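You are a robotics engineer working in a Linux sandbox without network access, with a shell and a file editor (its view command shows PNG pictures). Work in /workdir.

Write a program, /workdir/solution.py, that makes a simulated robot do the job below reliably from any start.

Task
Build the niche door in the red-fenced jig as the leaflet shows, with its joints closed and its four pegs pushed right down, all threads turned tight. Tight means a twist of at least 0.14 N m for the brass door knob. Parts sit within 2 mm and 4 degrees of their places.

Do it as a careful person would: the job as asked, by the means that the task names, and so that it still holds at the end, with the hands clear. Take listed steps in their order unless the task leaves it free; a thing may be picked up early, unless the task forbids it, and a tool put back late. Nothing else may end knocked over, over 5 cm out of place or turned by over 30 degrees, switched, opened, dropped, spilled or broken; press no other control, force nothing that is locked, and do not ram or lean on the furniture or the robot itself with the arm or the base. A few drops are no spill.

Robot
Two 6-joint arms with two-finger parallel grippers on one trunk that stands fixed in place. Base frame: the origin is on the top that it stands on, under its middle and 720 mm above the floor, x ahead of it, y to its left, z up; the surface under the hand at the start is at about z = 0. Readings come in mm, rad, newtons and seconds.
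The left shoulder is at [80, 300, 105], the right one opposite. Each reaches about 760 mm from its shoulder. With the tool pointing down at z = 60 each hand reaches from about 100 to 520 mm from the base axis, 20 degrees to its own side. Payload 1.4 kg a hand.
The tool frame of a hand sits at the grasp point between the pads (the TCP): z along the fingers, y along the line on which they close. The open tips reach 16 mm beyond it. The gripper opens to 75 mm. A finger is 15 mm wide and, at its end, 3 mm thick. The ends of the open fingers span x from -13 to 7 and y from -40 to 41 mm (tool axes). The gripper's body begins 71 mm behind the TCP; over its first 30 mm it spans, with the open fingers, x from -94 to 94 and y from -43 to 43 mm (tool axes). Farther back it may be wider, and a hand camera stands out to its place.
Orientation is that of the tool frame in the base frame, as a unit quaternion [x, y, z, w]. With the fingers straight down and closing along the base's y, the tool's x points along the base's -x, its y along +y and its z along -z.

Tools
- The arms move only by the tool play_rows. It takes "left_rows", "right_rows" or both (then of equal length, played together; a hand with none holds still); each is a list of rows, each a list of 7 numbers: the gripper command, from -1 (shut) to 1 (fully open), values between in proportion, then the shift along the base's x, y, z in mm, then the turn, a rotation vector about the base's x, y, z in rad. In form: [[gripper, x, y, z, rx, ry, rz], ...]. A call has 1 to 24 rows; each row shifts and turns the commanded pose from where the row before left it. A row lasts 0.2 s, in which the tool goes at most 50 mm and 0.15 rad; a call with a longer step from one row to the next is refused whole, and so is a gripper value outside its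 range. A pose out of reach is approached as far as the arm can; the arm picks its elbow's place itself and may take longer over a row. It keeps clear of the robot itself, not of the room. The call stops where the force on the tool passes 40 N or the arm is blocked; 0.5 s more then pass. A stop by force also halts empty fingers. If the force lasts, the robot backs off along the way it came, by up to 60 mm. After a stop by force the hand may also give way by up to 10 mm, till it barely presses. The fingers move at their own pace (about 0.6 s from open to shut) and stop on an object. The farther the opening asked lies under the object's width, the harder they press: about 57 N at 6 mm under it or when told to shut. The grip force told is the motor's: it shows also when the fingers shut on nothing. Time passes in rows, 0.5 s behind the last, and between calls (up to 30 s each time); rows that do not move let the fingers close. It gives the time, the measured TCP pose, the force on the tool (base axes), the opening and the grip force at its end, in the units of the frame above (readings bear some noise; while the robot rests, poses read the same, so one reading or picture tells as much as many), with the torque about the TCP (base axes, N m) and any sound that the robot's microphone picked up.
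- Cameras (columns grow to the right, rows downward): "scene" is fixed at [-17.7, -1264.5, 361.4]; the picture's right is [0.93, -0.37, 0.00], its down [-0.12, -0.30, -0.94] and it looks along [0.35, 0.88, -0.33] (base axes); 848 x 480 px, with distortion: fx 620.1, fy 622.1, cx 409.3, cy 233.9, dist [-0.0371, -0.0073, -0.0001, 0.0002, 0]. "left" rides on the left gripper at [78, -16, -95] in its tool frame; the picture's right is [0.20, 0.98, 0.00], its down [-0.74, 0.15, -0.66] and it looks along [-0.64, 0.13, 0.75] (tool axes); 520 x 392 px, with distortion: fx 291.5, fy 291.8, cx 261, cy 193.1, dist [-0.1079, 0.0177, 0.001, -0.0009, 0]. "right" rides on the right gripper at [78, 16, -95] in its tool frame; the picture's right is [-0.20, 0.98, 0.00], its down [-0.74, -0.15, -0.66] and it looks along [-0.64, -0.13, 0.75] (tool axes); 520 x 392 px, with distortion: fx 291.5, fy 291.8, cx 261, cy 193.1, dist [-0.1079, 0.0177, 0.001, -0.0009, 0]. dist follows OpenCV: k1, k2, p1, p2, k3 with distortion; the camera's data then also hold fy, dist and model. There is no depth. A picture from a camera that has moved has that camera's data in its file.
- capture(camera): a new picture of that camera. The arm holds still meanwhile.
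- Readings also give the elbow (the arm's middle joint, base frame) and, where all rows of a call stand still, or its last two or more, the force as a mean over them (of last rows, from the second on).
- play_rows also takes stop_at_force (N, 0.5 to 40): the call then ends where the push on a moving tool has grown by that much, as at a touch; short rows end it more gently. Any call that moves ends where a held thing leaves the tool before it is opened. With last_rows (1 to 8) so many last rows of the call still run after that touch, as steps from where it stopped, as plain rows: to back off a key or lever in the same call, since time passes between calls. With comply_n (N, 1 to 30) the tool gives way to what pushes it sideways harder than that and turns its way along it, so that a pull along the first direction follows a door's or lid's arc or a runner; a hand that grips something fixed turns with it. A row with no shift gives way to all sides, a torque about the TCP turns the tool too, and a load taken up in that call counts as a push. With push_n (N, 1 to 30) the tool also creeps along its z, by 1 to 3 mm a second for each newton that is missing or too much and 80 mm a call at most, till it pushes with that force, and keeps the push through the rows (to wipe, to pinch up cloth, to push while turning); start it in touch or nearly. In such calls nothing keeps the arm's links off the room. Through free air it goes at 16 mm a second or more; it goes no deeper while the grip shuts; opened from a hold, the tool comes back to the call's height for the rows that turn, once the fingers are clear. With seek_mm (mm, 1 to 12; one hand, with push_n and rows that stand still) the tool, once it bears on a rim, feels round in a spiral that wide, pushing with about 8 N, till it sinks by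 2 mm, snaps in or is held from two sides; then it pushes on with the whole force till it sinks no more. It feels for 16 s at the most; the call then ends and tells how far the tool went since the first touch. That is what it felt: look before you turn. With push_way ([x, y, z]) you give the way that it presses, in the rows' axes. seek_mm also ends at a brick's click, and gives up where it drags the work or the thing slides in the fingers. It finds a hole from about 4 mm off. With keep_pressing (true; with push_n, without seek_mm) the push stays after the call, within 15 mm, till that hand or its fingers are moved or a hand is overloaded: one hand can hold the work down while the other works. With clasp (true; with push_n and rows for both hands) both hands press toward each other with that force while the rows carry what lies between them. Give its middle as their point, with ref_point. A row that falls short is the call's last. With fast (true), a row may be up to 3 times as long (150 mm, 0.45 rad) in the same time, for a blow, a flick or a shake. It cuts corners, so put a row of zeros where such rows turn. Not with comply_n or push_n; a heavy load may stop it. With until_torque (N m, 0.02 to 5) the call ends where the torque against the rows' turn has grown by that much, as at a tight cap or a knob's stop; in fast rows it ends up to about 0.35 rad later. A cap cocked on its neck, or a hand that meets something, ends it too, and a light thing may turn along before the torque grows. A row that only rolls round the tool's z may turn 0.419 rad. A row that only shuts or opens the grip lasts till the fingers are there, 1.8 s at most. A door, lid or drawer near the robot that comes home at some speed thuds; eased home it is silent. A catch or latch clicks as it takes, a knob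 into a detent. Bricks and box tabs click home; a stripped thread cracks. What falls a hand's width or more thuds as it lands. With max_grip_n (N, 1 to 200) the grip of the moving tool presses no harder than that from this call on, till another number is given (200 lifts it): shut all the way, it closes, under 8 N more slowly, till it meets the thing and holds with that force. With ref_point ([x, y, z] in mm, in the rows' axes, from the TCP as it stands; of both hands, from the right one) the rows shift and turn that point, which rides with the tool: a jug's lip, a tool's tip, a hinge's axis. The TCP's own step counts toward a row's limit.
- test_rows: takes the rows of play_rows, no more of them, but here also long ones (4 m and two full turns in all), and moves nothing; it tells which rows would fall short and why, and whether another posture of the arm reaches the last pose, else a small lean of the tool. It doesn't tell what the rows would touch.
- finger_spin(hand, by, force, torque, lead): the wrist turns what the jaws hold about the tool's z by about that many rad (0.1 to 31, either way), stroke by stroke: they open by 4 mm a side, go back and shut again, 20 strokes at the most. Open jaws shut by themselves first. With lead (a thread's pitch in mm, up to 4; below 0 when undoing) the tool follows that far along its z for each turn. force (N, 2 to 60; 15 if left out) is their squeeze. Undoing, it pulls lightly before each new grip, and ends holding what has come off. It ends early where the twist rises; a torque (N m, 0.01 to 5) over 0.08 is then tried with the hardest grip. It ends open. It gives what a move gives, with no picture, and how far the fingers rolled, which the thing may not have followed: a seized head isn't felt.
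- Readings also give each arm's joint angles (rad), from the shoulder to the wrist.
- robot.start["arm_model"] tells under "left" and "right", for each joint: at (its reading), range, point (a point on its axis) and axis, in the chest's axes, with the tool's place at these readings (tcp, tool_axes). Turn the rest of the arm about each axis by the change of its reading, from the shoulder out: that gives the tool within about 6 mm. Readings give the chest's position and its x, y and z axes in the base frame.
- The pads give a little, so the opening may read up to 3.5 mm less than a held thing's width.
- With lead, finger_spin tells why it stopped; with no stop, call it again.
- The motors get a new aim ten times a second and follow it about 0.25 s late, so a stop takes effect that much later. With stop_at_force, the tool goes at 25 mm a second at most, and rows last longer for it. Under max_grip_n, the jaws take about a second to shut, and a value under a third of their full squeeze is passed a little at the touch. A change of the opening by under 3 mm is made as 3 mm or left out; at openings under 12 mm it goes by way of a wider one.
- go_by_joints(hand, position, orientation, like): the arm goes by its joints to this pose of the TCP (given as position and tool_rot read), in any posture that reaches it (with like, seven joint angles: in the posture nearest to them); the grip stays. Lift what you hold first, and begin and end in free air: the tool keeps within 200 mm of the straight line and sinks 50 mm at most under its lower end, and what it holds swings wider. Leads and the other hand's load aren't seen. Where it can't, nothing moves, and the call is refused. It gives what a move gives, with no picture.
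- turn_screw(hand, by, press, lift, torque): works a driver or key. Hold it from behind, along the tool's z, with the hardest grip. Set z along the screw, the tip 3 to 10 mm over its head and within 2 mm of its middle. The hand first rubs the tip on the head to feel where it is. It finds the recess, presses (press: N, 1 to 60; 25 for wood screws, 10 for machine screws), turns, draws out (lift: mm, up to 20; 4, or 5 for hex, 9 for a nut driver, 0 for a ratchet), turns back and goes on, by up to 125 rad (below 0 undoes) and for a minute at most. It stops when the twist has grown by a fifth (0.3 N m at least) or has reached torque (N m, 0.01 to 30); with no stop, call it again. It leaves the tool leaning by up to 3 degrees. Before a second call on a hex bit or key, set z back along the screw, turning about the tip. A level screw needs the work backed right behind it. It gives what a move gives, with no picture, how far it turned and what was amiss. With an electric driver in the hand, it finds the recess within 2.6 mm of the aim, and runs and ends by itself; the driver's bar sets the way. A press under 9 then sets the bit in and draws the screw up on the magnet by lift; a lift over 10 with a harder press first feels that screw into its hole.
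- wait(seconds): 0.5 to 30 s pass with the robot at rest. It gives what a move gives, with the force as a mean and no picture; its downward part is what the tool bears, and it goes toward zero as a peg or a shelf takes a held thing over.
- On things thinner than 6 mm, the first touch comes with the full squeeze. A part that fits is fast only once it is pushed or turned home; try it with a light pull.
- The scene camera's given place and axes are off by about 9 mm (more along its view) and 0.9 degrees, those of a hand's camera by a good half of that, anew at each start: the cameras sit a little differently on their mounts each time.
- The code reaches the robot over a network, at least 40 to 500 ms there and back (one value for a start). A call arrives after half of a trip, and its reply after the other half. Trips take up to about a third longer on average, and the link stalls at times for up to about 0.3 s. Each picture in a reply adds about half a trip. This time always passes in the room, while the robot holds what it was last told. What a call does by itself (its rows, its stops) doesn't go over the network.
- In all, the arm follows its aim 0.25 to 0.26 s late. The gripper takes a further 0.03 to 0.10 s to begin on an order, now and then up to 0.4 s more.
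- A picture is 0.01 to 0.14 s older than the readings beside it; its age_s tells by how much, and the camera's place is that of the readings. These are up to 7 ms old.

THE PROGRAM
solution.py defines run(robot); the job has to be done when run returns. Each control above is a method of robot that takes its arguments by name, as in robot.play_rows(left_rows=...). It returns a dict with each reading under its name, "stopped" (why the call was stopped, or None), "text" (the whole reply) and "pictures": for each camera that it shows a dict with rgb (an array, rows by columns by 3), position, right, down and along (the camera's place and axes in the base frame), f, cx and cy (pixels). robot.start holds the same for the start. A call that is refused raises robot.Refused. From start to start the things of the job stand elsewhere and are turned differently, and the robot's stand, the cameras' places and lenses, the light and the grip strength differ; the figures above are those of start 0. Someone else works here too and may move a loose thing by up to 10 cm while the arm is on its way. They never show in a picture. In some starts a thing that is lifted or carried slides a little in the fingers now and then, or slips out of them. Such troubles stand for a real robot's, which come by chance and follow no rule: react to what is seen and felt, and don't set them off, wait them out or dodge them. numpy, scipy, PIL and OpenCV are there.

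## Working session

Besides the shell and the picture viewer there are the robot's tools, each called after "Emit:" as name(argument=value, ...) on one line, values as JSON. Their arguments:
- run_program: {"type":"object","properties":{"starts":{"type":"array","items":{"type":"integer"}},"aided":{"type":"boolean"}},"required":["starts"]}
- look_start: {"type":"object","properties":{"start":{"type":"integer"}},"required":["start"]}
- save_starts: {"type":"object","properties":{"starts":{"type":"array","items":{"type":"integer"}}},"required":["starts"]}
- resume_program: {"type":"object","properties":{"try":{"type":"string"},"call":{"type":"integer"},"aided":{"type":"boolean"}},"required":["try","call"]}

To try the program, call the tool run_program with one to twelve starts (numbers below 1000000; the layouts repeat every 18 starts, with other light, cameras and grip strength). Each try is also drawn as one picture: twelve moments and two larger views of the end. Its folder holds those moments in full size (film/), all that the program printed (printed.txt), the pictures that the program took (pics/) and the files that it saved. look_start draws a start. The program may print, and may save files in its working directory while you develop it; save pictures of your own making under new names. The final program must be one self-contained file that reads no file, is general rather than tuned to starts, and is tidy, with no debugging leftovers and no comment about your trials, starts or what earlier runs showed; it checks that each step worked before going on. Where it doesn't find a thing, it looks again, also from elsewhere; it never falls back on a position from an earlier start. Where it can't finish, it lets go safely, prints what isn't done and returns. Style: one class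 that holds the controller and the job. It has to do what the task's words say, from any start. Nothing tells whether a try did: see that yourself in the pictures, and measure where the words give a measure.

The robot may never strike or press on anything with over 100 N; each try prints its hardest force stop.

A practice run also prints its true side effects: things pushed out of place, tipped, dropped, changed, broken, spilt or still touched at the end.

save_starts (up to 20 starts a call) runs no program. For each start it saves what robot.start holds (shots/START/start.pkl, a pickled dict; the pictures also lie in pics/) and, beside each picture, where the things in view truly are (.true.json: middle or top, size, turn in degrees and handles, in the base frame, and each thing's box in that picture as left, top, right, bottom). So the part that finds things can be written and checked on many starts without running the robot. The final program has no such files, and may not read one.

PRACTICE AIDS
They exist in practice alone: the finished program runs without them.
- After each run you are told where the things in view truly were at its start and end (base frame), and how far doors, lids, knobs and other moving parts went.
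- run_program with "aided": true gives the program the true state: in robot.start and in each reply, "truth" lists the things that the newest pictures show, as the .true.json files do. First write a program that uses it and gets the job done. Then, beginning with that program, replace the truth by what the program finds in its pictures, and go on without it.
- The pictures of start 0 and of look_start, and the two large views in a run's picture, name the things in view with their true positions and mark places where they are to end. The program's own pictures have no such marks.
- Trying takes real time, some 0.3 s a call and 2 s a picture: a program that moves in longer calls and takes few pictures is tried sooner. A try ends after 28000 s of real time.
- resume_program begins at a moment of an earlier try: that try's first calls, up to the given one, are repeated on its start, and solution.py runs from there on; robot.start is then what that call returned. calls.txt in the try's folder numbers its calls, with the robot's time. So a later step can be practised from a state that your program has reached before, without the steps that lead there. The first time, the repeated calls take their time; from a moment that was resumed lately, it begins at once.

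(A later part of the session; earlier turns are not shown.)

View /workdir/out/m0.png

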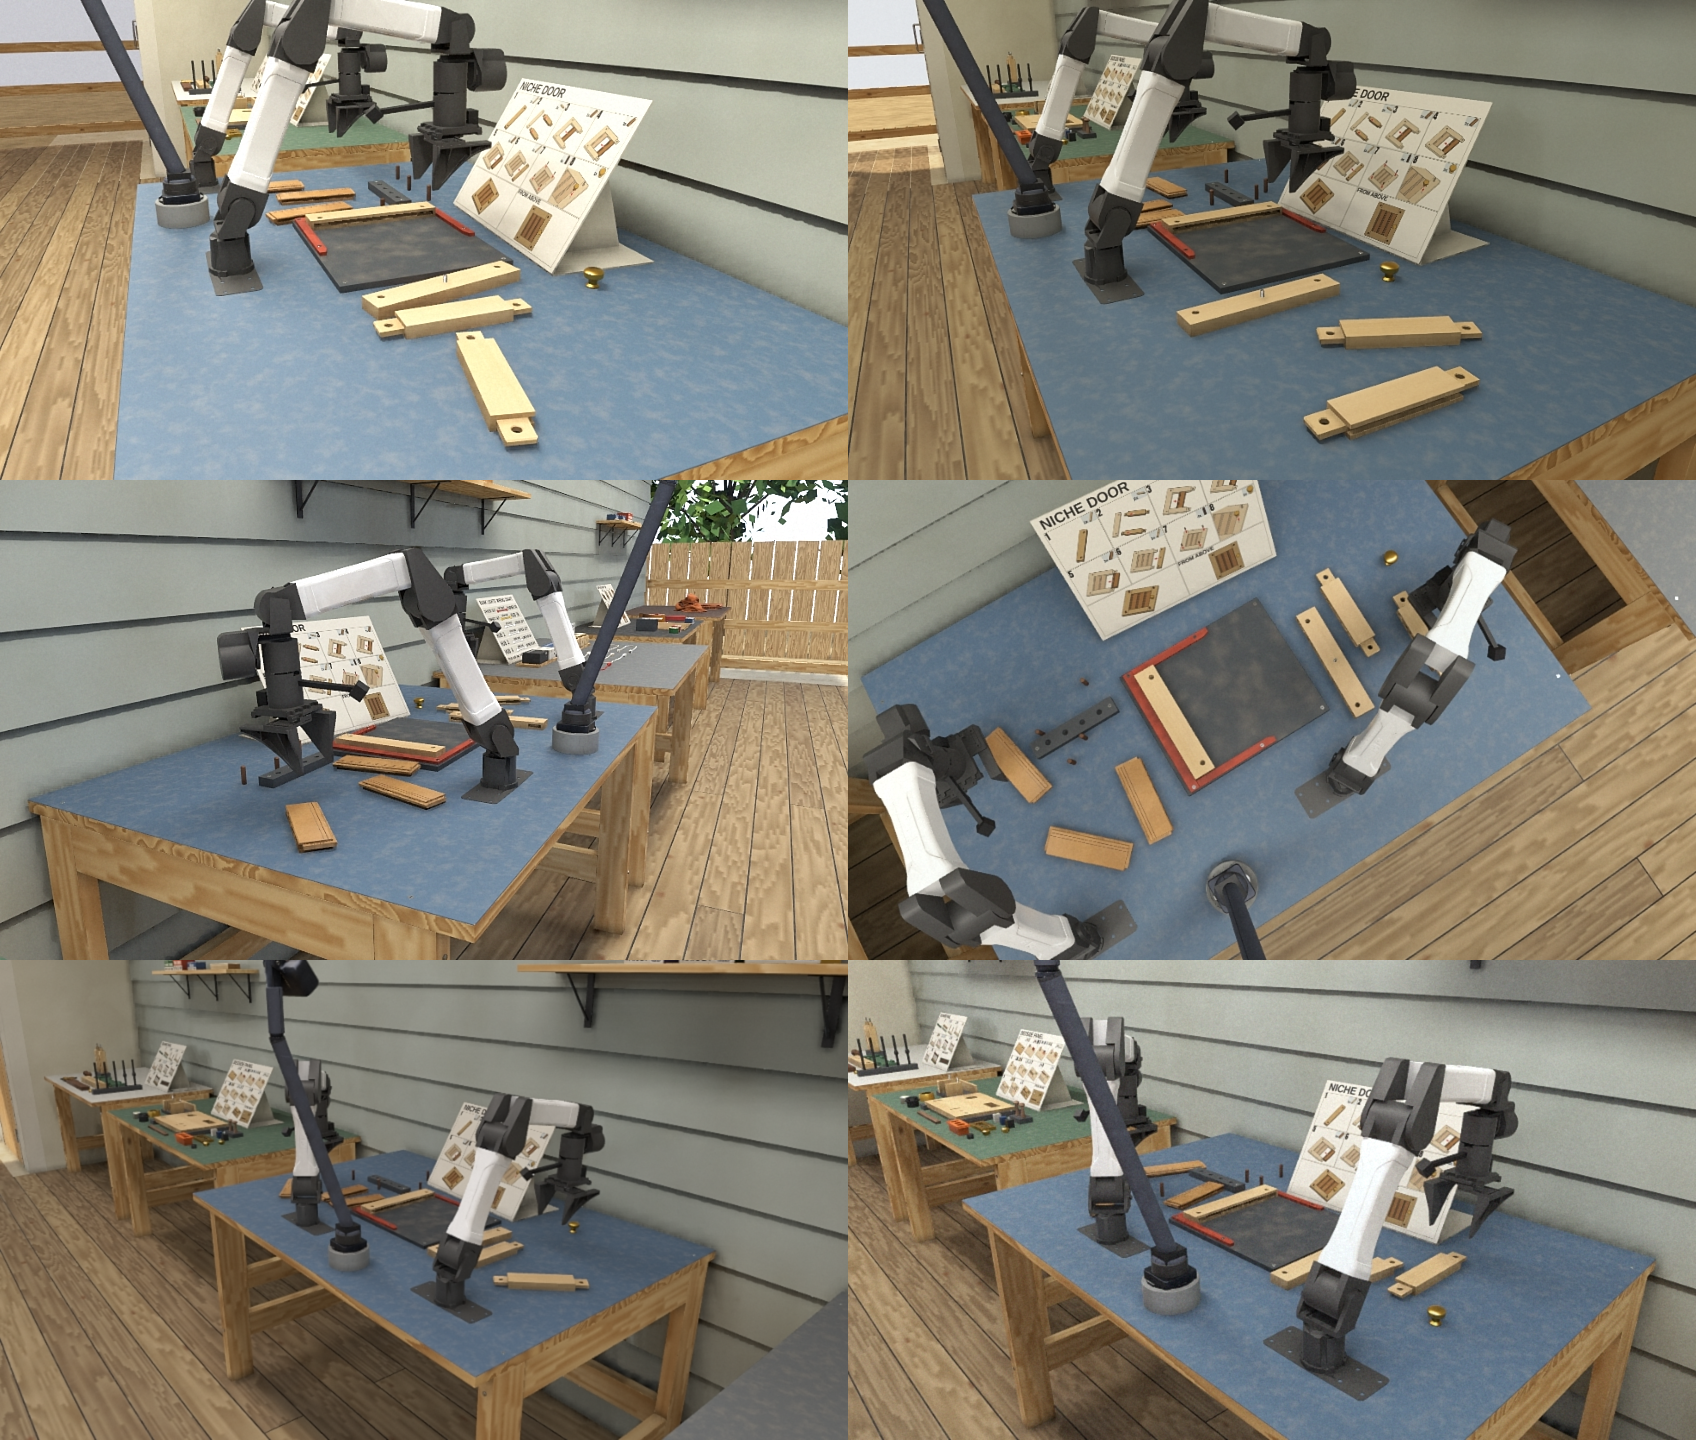

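View /workdir/out/m1.png

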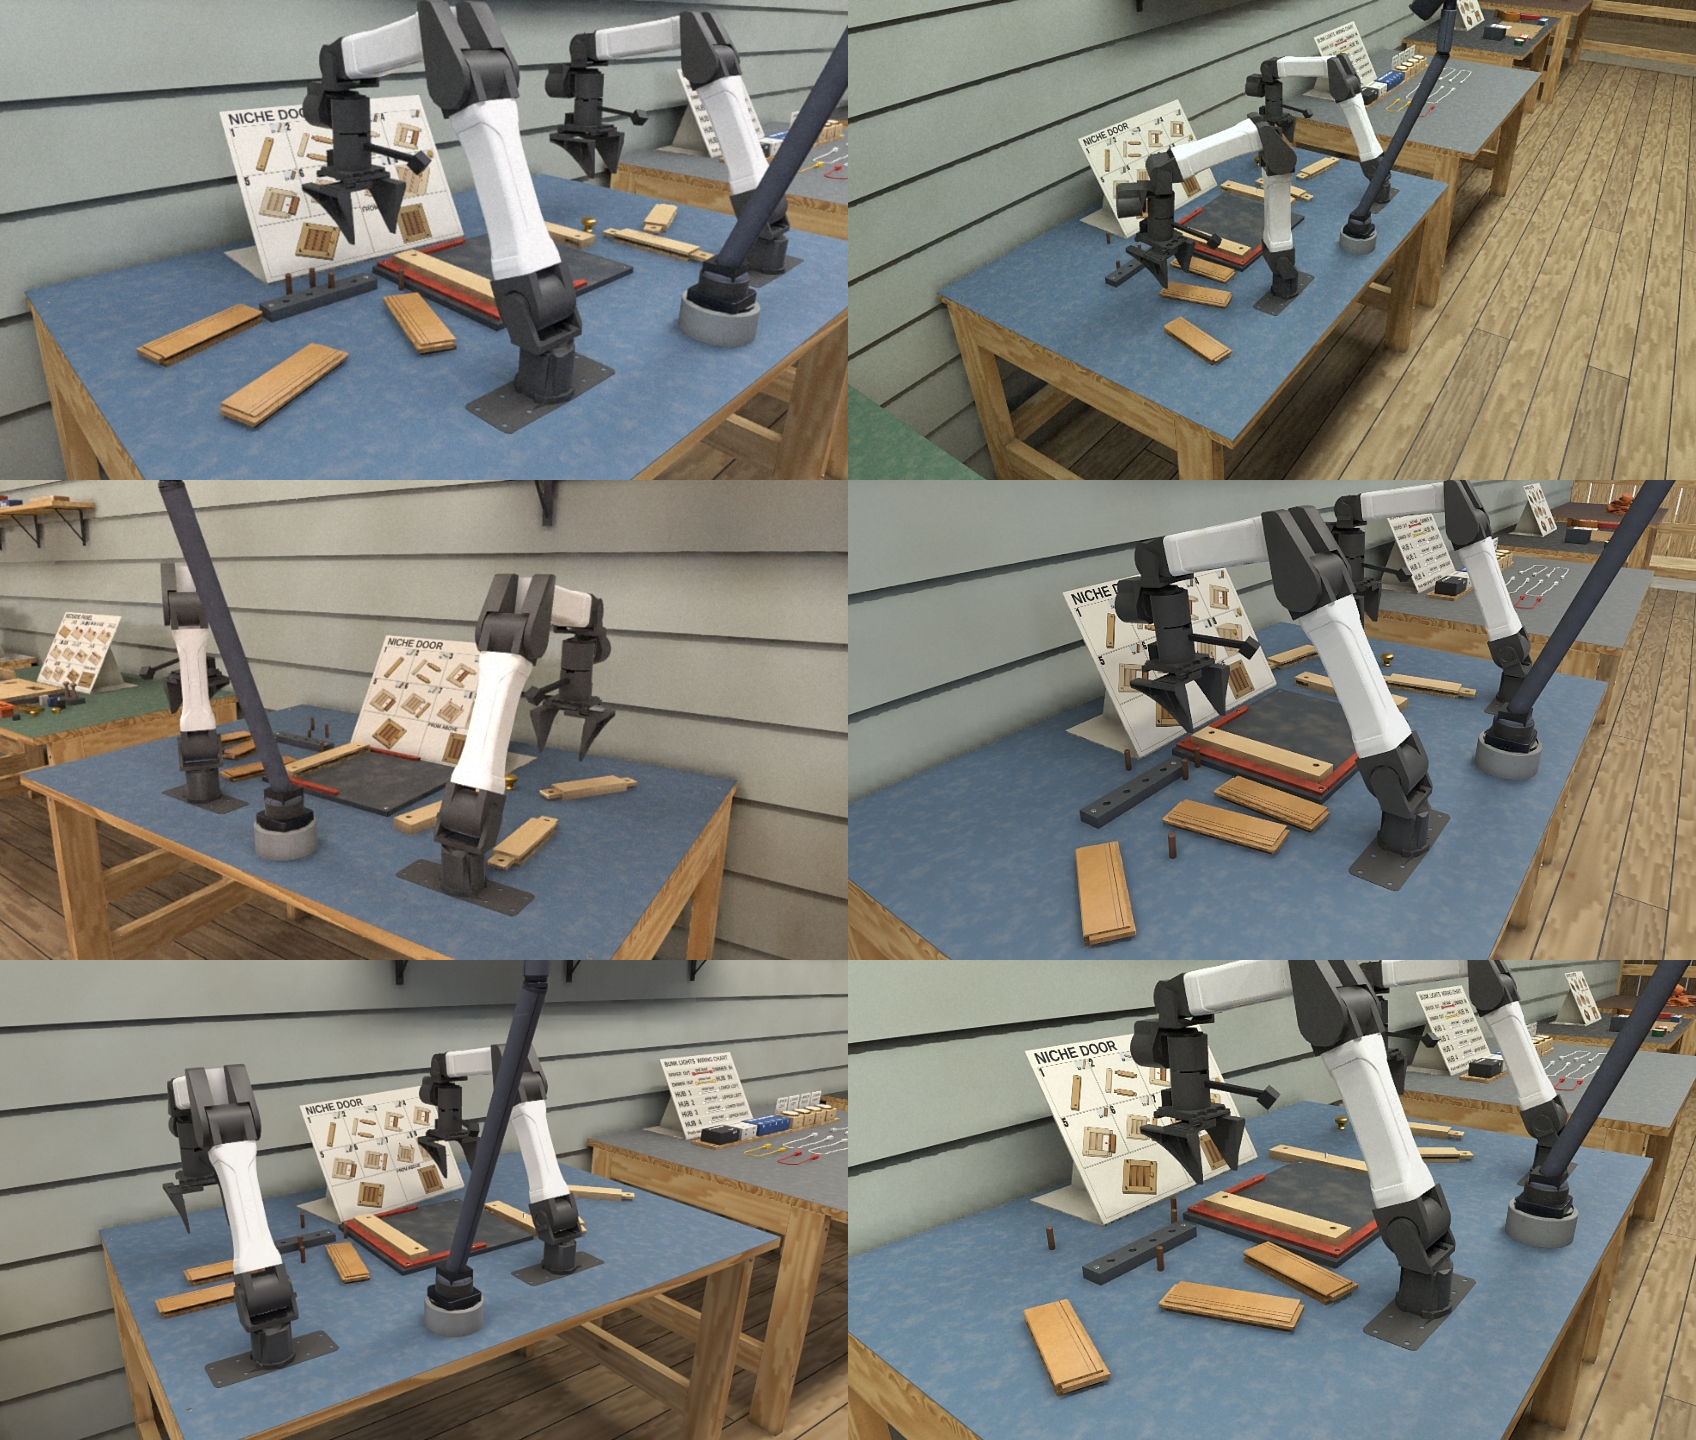

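View /workdir/out/m2.png

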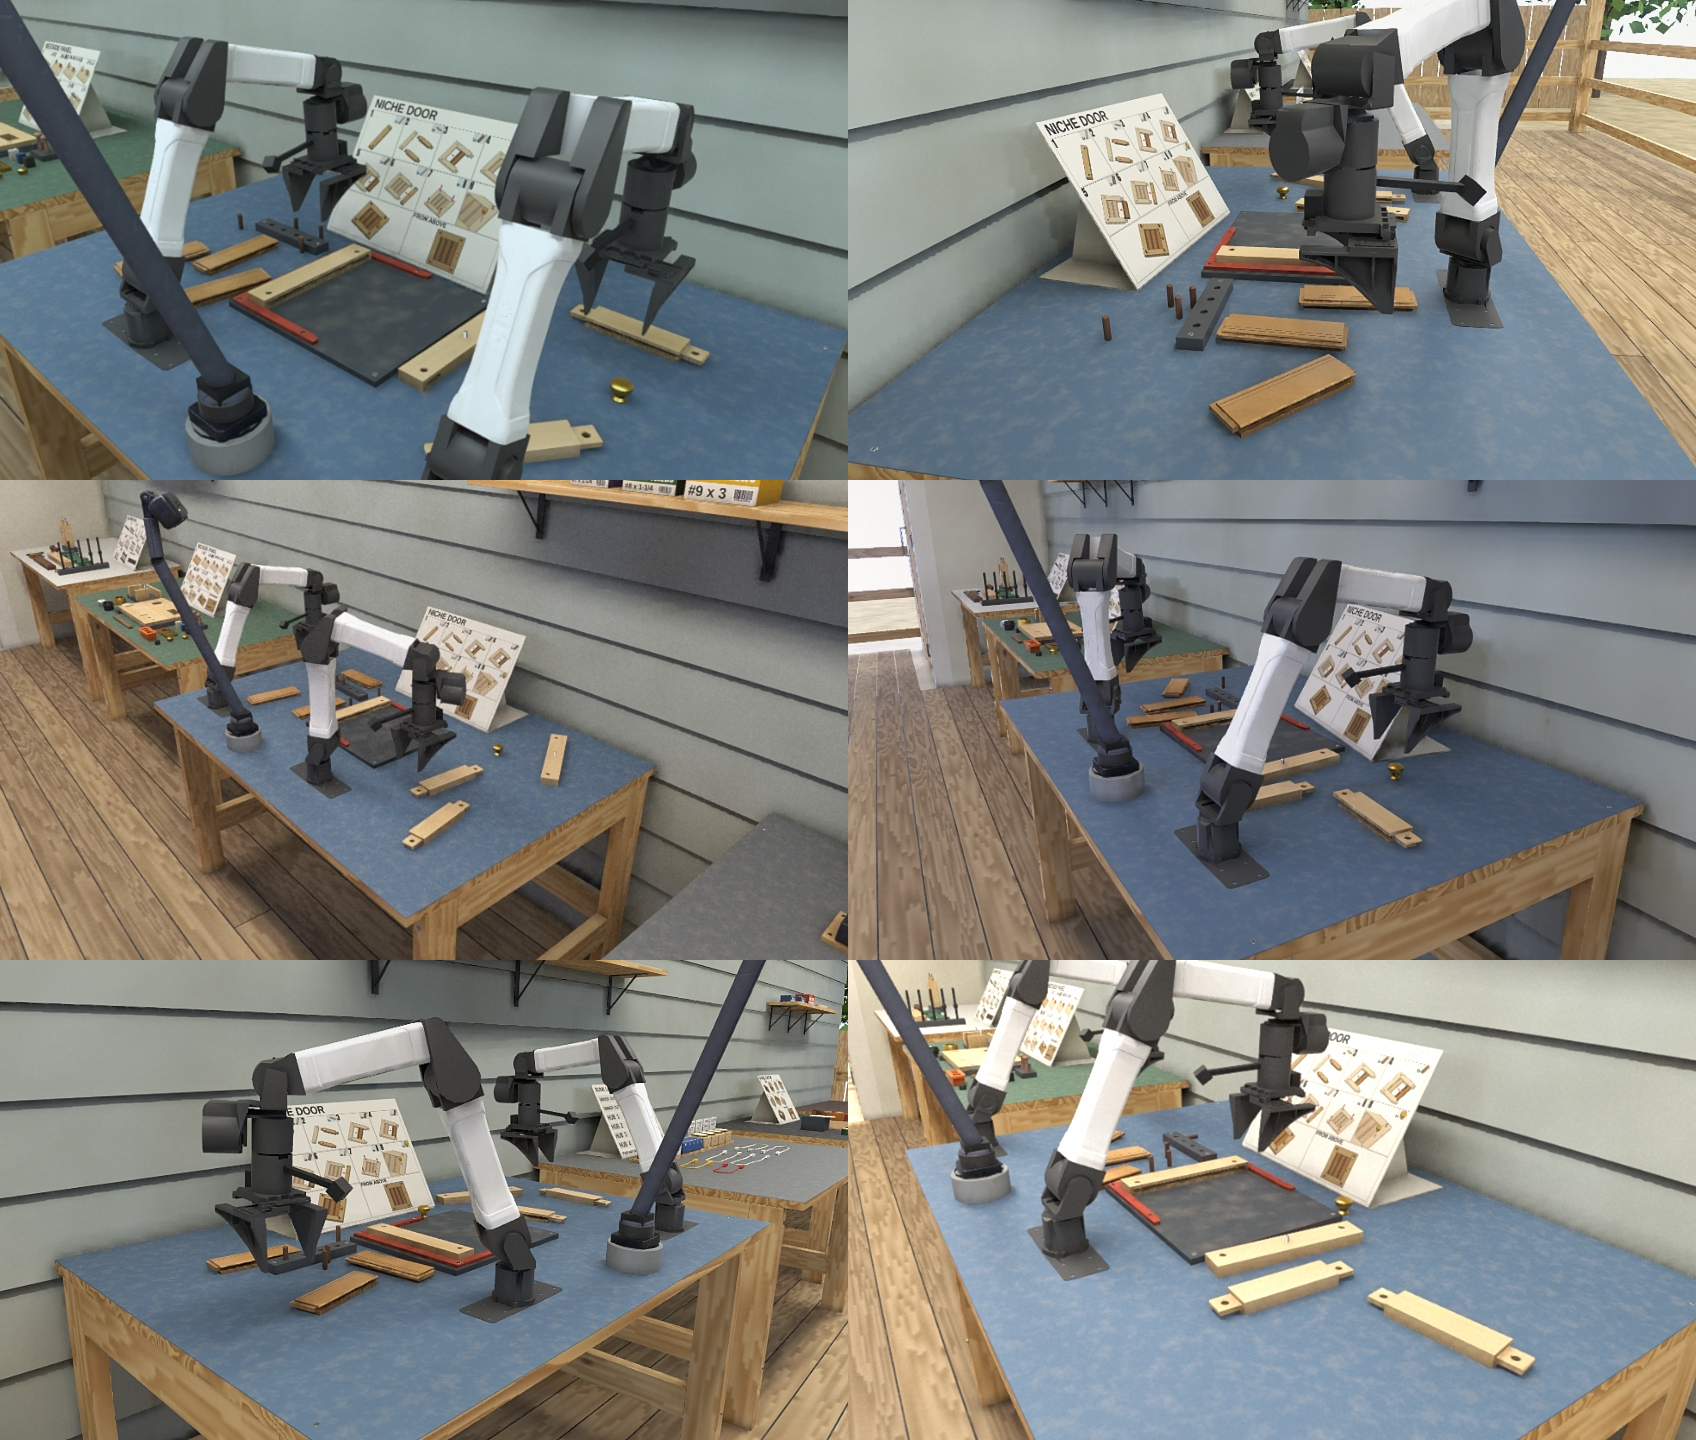

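```bash
cd /workdir; cat > dev/kin.py <<'E'
import numpy as np, pickle
from scipy.spatial.transform import Rotation as Rot
class Kin:
    def __init__(s,m,chest=(0,0,105.)):
        s.idx=[0,1,3,4,5,6]
        s.at=np.array(m['at'])[s.idx]; s.rng=np.array(m['range'])[s.idx]
        s.pt=np.array(m['point'])[s.idx]+chest; s.ax=np.array(m['axis'])[s.idx]
        s.ax/=np.linalg.norm(s.ax,axis=1)[:,None]
        s.tcp=np.array(m['tcp'])+chest; s.R=Rot.from_matrix(np.array(m['tool_axes']).T).as_matrix()
    def fk(s,q):
        R=np.eye(3);t=np.zeros(3);P=[];A=[]
        for i in range(6):
            P.append(R@s.pt[i]+t);A.append(R@s.ax[i])
            r=Rot.from_rotvec(s.ax[i]*(q[i]-s.at[i])).as_matrix()
            t=R@(s.pt[i]-r@s.pt[i])+t;R=R@r
        return R@s.tcp+t,R@s.R,np.array(P),np.array(A)
    def ik(s,p,R,q=None):
        q=np.array(s.at if q is None else q,float)
        for it in range(80):
            pp,RR,P,A=s.fk(q)
            e=np.r_[p-pp,200*Rot.from_matrix(R@RR.T).as_rotvec()]
            if np.abs(e).max()<.01:break
            J=np.vstack([np.cross(A,pp-P).T,200*A.T])
            d=np.linalg.solve(J.T@J+25*np.eye(6),J.T@e)
            q+=d*min(1,.3/np.abs(d).max())
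        return q,np.abs(e).max()
DOWN=np.diag([-1.,1,-1])
def tool(yaw=0,pitch=0,roll=0):
    # pitch>0: fingers point outward (forward)
    return Rot.from_euler('z',yaw,degrees=True).as_matrix()@Rot.from_euler('y',-pitch,degrees=True).as_matrix()@Rot.from_euler('x',roll,degrees=True).as_matrix()@DOWN
if __name__=='__main__':
    d=pickle.load(open('/workdir/shots/0/start.pkl','rb'))
    k=Kin(d['arm_model']['right'])
    np.set_printoptions(precision=2,suppress=True,linewidth=150)
    for z in (20,60,120,200,250,300):
        for x in (150,200,250,300,350,400,450,500,550,600,650):
            ok=[]
            for pitch in range(-60,91,5):
                q,e=k.ik(np.array([x,-300,z]),tool(0,pitch))
                if e<.1 and (q>=k.rng[:,0]).all() and (q<=k.rng[:,1]).all(): ok.append(pitch)
            print(z,x,(min(ok),max(ok)) if ok else None,end=' | ')
        print()
E
python3 dev/kin.py
```

```text
20 150 (-60, 35) | 20 200 (-60, 45) | 20 250 (-45, 55) | 20 300 (-35, 55) | 20 350 (-30, 65) | 20 400 (-20, 75) | 20 450 (-10, 80) | 20 500 (-5, 85) | 20 550 (10, 85) | 20 600 (20, 90) | 20 650 (30, 90) | 
60 150 (-60, 40) | 60 200 (-45, 50) | 60 250 (-35, 60) | 60 300 (-30, 65) | 60 350 (-20, 70) | 60 400 (-15, 85) | 60 450 (-5, 85) | 60 500 (0, 90) | 60 550 (10, 90) | 60 600 (25, 90) | 60 650 (35, 90) | 
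120 150 (-15, 50) | 120 200 (-20, 60) | 120 250 (-15, 70) | 120 300 (-15, 80) | 120 350 (-10, 85) | 120 400 (-5, 90) | 120 450 (0, 90) | 120 500 (10, 90) | 120 550 (20, 90) | 120 600 (30, 90) | 120 650 (40, 90) | 
200 150 (30, 65) | 200 200 (15, 70) | 200 250 (10, 80) | 200 300 (10, 90) | 200 350 (10, 90) | 200 400 (10, 90) | 200 450 (15, 90) | 200 500 (20, 90) | 200 550 (30, 90) | 200 600 (40, 90) | 200 650 (50, 90) | 
250 150 (40, 75) | 250 200 (30, 80) | 250 250 (25, 90) | 250 300 (20, 90) | 250 350 (20, 90) | 250 400 (20, 90) | 250 450 (25, 90) | 250 500 (30, 90) | 250 550 (40, 90) | 250 600 (45, 90) | 250 650 (55, 90) | 
300 150 (50, 85) | 300 200 (40, 90) | 300 250 (35, 90) | 300 300 (30, 90) | 300 350 (30, 90) | 300 400 (30, 90) | 300 450 (35, 90) | 300 500 (40, 90) | 300 550 (45, 90) | 300 600 (55, 90) | 300 650 (65, 90) | 
```

```bash
cd /workdir; cat > solution.py <<'E'
import sys,os,time
sys.path.insert(0,'/workdir/dev')
import numpy as np
from scipy.spatial.transform import Rotation as Rot
np.set_printoptions(precision=2,suppress=True,linewidth=150)
DOWN=np.diag([-1.,1,-1])
def tool(yaw=0,pitch=0,roll=0):
    return Rot.from_euler('z',yaw,degrees=True).as_matrix()@Rot.from_euler('y',-pitch,degrees=True).as_matrix()@Rot.from_euler('x',roll,degrees=True).as_matrix()@DOWN
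def run(robot):
    print(os.getcwd(), os.path.exists('/workdir/dev/kin.py'), [a for a in dir(robot) if not a.startswith('_')])
    st={'r':robot.start}
    def pose(h):
        r=st['r'];return np.array(r[h+'_position']),Rot.from_quat(r[h+'_tool_rot']).as_matrix()
    def move(h,p,R,g=1,step=30):
        p0,R0=pose(h)
        d=np.array(p)-p0;w=Rot.from_matrix(R@R0.T).as_rotvec()
        n=int(max(1,np.ceil(np.linalg.norm(d)/step),np.ceil(np.linalg.norm(w)/.12)))
        rows=[[g,*(d/n),*(w/n)]]*n
        t=time.time()
        st['r']=robot.play_rows(**{h+'_rows':[list(map(float,r)) for r in rows]})
        p1,R1=pose(h)
        print('move',h,np.array(p),'err',p1-p,np.degrees(Rot.from_matrix(R1@R.T).as_rotvec()),st['r']['stopped'],st['r']['clock'],list(st['r']['pictures']),time.time()-t)
    def cap(h):
        t=time.time();r=robot.capture(camera=h);print('cap',list(r),time.time()-t)
    h='right'
    r=robot.play_rows(right_rows=[[1,0,0,0,0,0,0]]*2);print(r['text']);print(list(r));st['r']=r
    for i in range(3):
        st['r']=robot.play_rows(right_rows=[[1,0,0,0,0,0,0]]*2);print(pose(h)[0])
    move(h,[400,-300,200],tool(0,35));cap(h)
    for y in (-430,-320,-210):
        for z,x in((215,520),(140,475)):
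            move(h,[x,y,z],tool(0,38));cap(h)
        move(h,[430,y,200],tool(0,38))
    move(h,[300,-300,120],tool(0,0));cap(h)
    move(h,[330,-260,70],tool(80,0));cap(h)
    move(h,[440,-230,50],tool(80,10));cap(h)
    move(h,[330,-430,80],tool(-80,0));cap(h)
    move(h,[330,-560,70],tool(-80,0));cap(h)
    move(h,[300,-700,70],tool(-60,0));cap(h)
    print(robot.capture(camera='scene')['text'])
    h='left'
    move(h,[300,150,120],tool(-40,0));cap(h)
    move(h,[270,120,60],tool(-80,0));cap(h)
    move(h,[270,0,60],tool(-80,0));cap(h)
    move(h,[200,60,60],tool(0,0));cap(h)
E
```

```text
(no output)
```

Emit:
run_program(starts=[0])

```text
start 0: the program ran to its end; ended at 51 s after 42 calls; force stops 0; side effects: none; picture: runs/003_start0/film.png
truly, at the start (base frame, mm): studded door stile middle [337.0, -512.0, 15.0], turned -79.0 degrees; door rail middle [310.0, -600.0, 10.0], turned -2.0 degrees; door rail middle [280.0, -754.0, 10.0], turned -103.0 degrees; beadboard slat middle [243.0, -61.0, 8.0], turned -82.0 degrees; beadboard slat middle [284.0, 61.0, 8.0], turned -94.0 degrees; beadboard slat middle [192.0, 174.0, 8.0], turned 88.0 degrees; walnut peg middle [522.0, 174.0, 18.0], turned -54.0 degrees; walnut peg middle [383.0, -108.0, 18.0], turned -110.0 degrees; walnut peg middle [508.0, 61.0, 18.0], turned -119.0 degrees; walnut peg middle [516.0, -39.0, 18.0], turned 147.0 degrees; brass door knob middle [555.0, -568.0, 14.0], turned -93.0 degrees; grooved door stile middle [340.0, -167.0, 22.0], turned -90.0 degrees; leaflet middle [630.0, -311.0, 133.0], turned -94.0 degrees
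truly, at the end (base frame, mm): studded door stile middle [337.0, -512.0, 15.0], turned -79.0 degrees; door rail middle [310.0, -600.0, 10.0], turned -2.0 degrees; door rail middle [280.0, -754.0, 10.0], turned -103.0 degrees; beadboard slat middle [243.0, -61.0, 8.0], turned -82.0 degrees; beadboard slat middle [284.0, 61.0, 8.0], turned -94.0 degrees; beadboard slat middle [192.0, 174.0, 8.0], turned 88.0 degrees; walnut peg middle [522.0, 174.0, 18.0], turned -54.0 degrees; walnut peg middle [383.0, -108.0, 18.0], turned -110.0 degrees; walnut peg middle [508.0, 61.0, 18.0], turned -119.0 degrees; walnut peg middle [516.0, -39.0, 18.0], turned 147.0 degrees; brass door knob middle [555.0, -568.0, 14.0], turned -93.0 degrees; grooved door stile middle [340.0, -167.0, 22.0], turned -90.0 degrees
13604736
move right [ 520 -320  215] err [-0.4 -4.9  3.4] [ 0.18 -0.64  0.18] None 14.0 [] 1.1502563953399658
cap ['stopped', 'text', 'taken', 'pictures'] 0.6563489437103271
move right [ 475 -320  140] err [ 1.  -0.8 -2.7] [ 0.33 -0.07  0.11] None 15.9 [] 0.8189377784729004
cap ['stopped', 'text', 'taken', 'pictures'] 0.5506176948547363
move right [ 430 -320  200] err [ 1.   1.2 -0.6] [-0.07  0.3  -0.15] None 17.6 [] 0.7565977573394775
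move right [ 520 -210  215] err [-1.3 -0.1  2.6] [ 0.   -0.07  0.  ] None 19.4 [] 1.2760467529296875
cap ['stopped', 'text', 'taken', 'pictures'] 0.6708228588104248
move right [ 475 -210  140] err [ 1.4  1.  -1.5] [-0.11  0.08 -0.04] None 21.1 [] 0.7613375186920166
cap ['stopped', 'text', 'taken', 'pictures'] 0.5606541633605957
move right [ 430 -210  200] err [-1.9 -0.2 -1.5] [-0.11  0.19 -0.04] None 22.8 [] 0.83048415184021
move right [ 300 -300  120] err [2.3 3.6 2.6] [-0.11 -0.69  0.34] None 24.8 [] 1.190610647201538
cap ['stopped', 'text', 'taken', 'pictures'] 0.5399255752563477
move right [ 330 -260   70] err [-2.7 -3.6  0.2] [-0.15  0.18 -0.55] None 28.3 [] 1.467008113861084
cap ['stopped', 'text', 'taken', 'pictures'] 0.9966933727264404
move right [ 440 -230   50] err [-1.1  2.3 -0.8] [-0.31 -0.01  0.22] None 30.3 [] 0.9550199508666992
cap ['stopped', 'text', 'taken', 'pictures'] 0.6329362392425537
move right [ 330 -430   80] err [ 3.7 -1.3 -0.2] [-0.16 -0.01  0.55] None 36.3 [] 2.5782651901245117
cap ['stopped', 'text', 'taken', 'pictures'] 1.0152647495269775
move right [ 330 -560   70] err [-1.  -1.6  0.2] [-0.56 -0.13 -0.43] None 38.4 [] 0.9721593856811523
cap ['stopped', 'text', 'taken', 'pictures'] 0.6089415550231934
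move right [ 300 -700   70] err [ 6.8 38.8  1.4] [-0.06 -0.1  -5.6 ] None 40.3 [] 0.7549371719360352
cap ['stopped', 'text', 'taken', 'pictures'] 0.7099103927612305
taken
move left [300 150 120] err [ 1.5  1.2 -1.7] [-0.22  0.08  0.23] None 43.0 [] 0.9380183219909668
cap ['stopped', 'text', 'taken', 'pictures'] 0.8282053470611572
move left [270 120  60] err [-1.6  0.7  1. ] [-0.06 -0.25  0.14] None 45.3 [] 0.930600643157959
cap ['stopped', 'text', 'taken', 'pictures'] 0.6549715995788574
move left [270   0  60] err [1.  1.1 1.8] [-0.15 -0.18 -0.02] None 47.4 [] 0.8683216571807861
cap ['stopped', 'text', 'taken', 'pictures'] 1.0306332111358643
move left [200  60  60] err [-0.5 -3.6 -1.1] [ 0.23  0.34 -0.92] None 50.9 [] 1.5211105346679688
cap ['stopped', 'text', 'taken', 'pictures'] 0.6029090881347656
```

```bash
cd /workdir/runs/003_start0; head -32 printed.txt; ls . pics; head -5 calls.txt; cat > /workdir/dev/mont.py <<'E'
import sys
from PIL import Image
def mont(files,out,cols=3,scale=1.0,flip=False):
    ims=[Image.open(f).convert('RGB') for f in files]
    if flip: ims=[i.rotate(180) for i in ims]
    if scale!=1: ims=[i.resize((int(i.width*scale),int(i.height*scale)),Image.BICUBIC) for i in ims]
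    w=max(i.width for i in ims);h=max(i.height for i in ims)
    W=Image.new('RGB',(w*min(cols,len(ims)),h*((len(ims)+cols-1)//cols)))
    for k,i in enumerate(ims): W.paste(i,((k%cols)*w,(k//cols)*h))
    W.save(out)
if __name__=='__main__':
    mont(sys.argv[5:],sys.argv[1],int(sys.argv[2]),float(sys.argv[3]),bool(int(sys.argv[4])))
E
python3 /workdir/dev/mont.py /workdir/out/a.png 3 1.2 1 $(ls pics/*right.png | sed -n 3,8p)
```

```text
/workdir/runs/003_start0 True ['Refused', 'start']
clock: 1.1
left_position: [396.2, 296.6, 116.8]
left_tool_rot: [0.0, 1.0, -0.002, -0.015]
left_ft_force: [0.3, 0.7, -0.4]
left_mean force: [-0.16, -0.43, -0.28]
left_torque: [0.0, 0.01, -0.01]
left_grip_width: 75.0
left_grip_force: 0.1
left_joint angles: [0.007, 0.452, 0.0, 1.307, 1.412, 1.567, 0.007]
left_elbow: [195.0, 298.9, 343.0]
right_position: [397.2, -296.7, 123.6]
right_tool_rot: [0.0, 1.0, 0.002, -0.016]
right_ft_force: [0.0, -1.1, 0.3]
right_mean force: [-0.02, 0.07, 0.07]
right_torque: [0.02, 0.0, -0.01]
right_grip_width: 75.0
right_grip_force: 0.1
right_joint angles: [0.007, 0.463, 0.0, 1.265, 1.445, 1.567, 0.007]
right_elbow: [198.1, -298.9, 341.1]
right joints allow a turn about the tool's z of: [2.094, -2.094]
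chest position: [-0.1, 0.0, 104.9]
chest axes: [[1.0, 0.0, 0.0], [0.0, 1.0, 0.0], [0.0, 0.0, 1.0]]
['stopped', 'text', 'clock', 'left_position', 'left_tool_rot', 'left_ft_force', 'left_mean force', 'left_torque', 'left_grip_width', 'left_grip_force', 'left_joint angles', 'left_elbow', 'right_position', 'right_tool_rot', 'right_ft_force', 'right_mean force', 'right_torque', 'right_grip_width', 'right_grip_force', 'right_joint angles', 'right_elbow', "right joints allow a turn about the tool's z of", 'chest position', 'chest axes', 'pictures']
[ 397.2 -296.7  123.6]
[ 397.2 -296.7  123.6]
[ 397.2 -296.7  123.6]
move right [ 400 -300  200] err [ 1.4 -0.3  0.5] [-0.07 -0.06 -0.14] None 6.5 [] 0.8890242576599121
cap ['stopped', 'text', 'taken', 'pictures'] 0.9343538284301758
move right [ 520 -430  215] err [-2.5 -0.6 -1.7] [ 0.07  0.3  -0.22] None 8.8 [] 0.9101572036743164
cap ['stopped', 'text', 'taken', 'pictures'] 0.5495204925537109
move right [ 475 -430  140] err [ 1.7  0.3 -1.5] [-0.15  0.08  0.07] None 10.5 [] 0.7383801937103271
.:
calls.txt
film
film.png
pics
printed.txt
solution.py

pics:
000_left.json
000_left.png
000_right.json
000_right.png
000_scene.json
000_scene.png
007_right.json
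007_right.png
009_right.json
009_right.png
011_right.json
011_right.png
015_right.json
015_right.png
017_right.json
017_right.png
021_right.json
021_right.png
023_right.json
023_right.png
027_right.json
027_right.png
030_right.json
030_right.png
032_right.json
032_right.png
035_right.json
035_right.png
037_right.json
037_right.png
039_right.json
039_right.png
040_scene.json
040_scene.png
042_left.json
042_left.png
044_left.json
044_left.png
047_left.json
047_left.png
049_left.json
049_left.png
1 1.1 s play_rows
2 2.2 s play_rows
3 3.4 s play_rows
4 4.5 s play_rows
5 6.5 s play_rows
```

View /workdir/out/a.png

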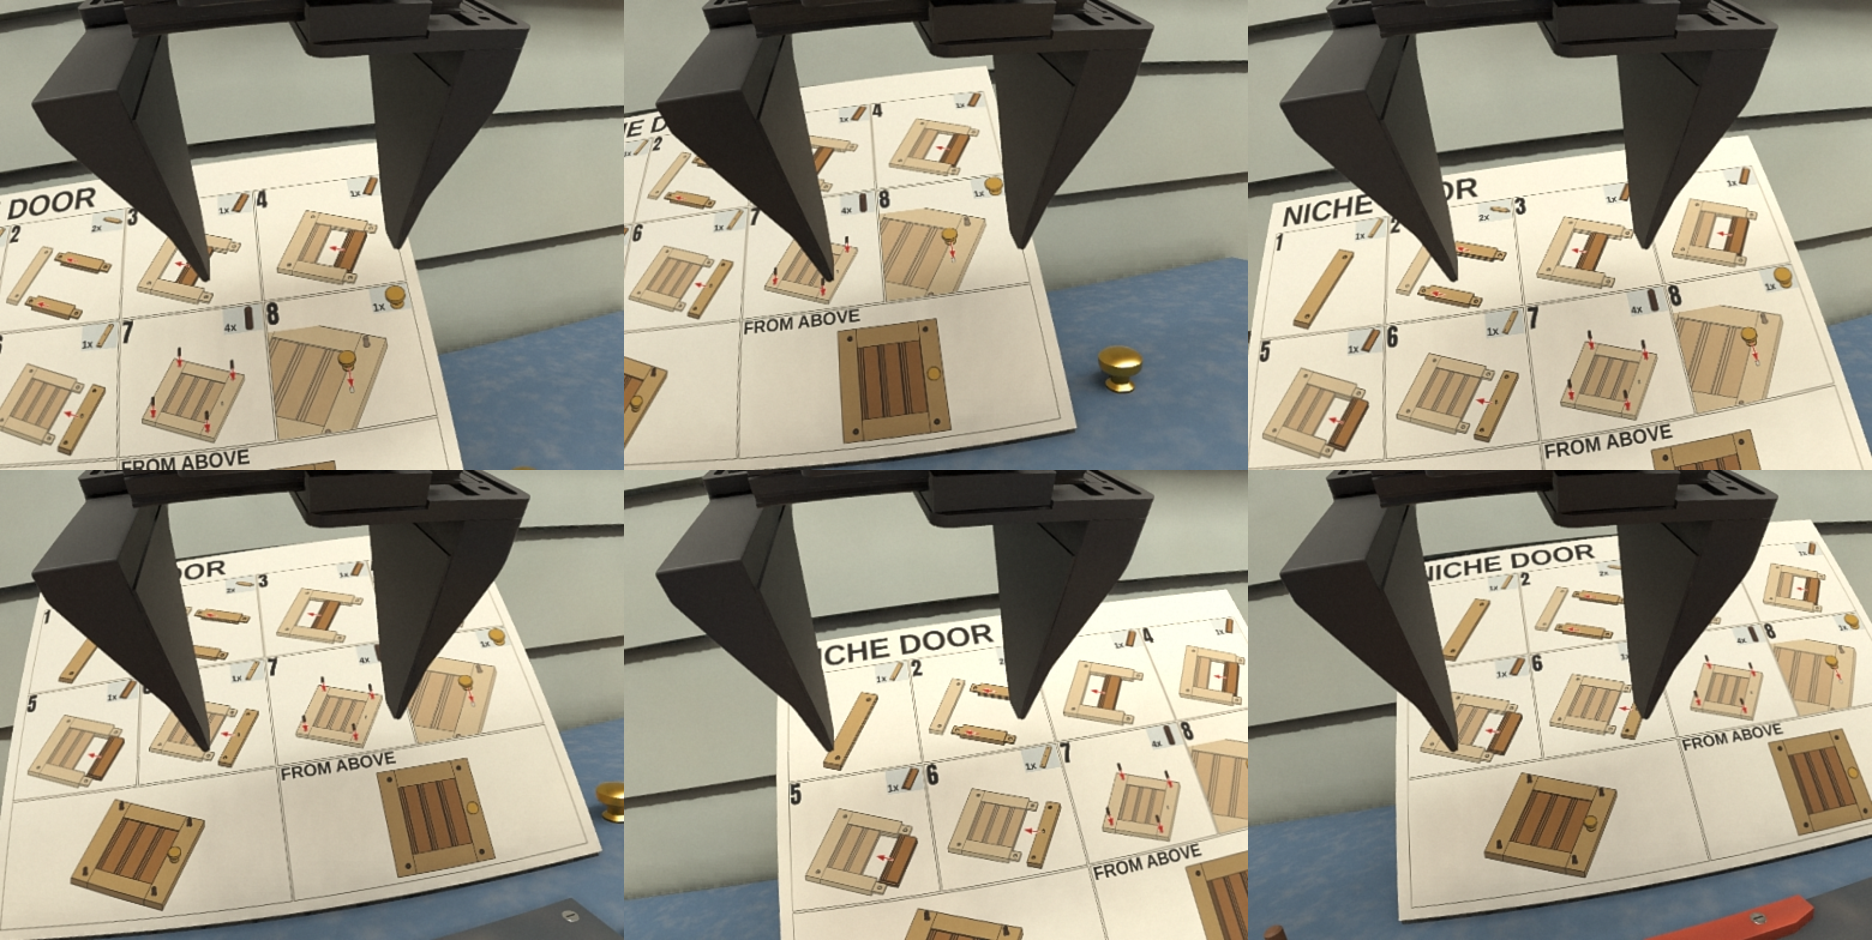

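```bash
cd /workdir/runs/003_start0; python3 - <<'E'
from PIL import Image
W=Image.new('RGB',(1500,500))
for k,(f,b) in enumerate([('011',(160,255,290,385)),('021',(45,260,185,400)),('015',(0,270,125,395))]):
    W.paste(Image.open(f'pics/{f}_right.png').rotate(180).crop(b).resize((500,500),Image.LANCZOS),(k*500,0))
W.save('/workdir/out/b.png')
E
python3 /workdir/dev/mont.py /workdir/out/a.png 3 1.2 1 pics/0{27,30,32,35,37,39}_right.png pics/0{42,44,47}_left.png
```

```text
(no output)
```

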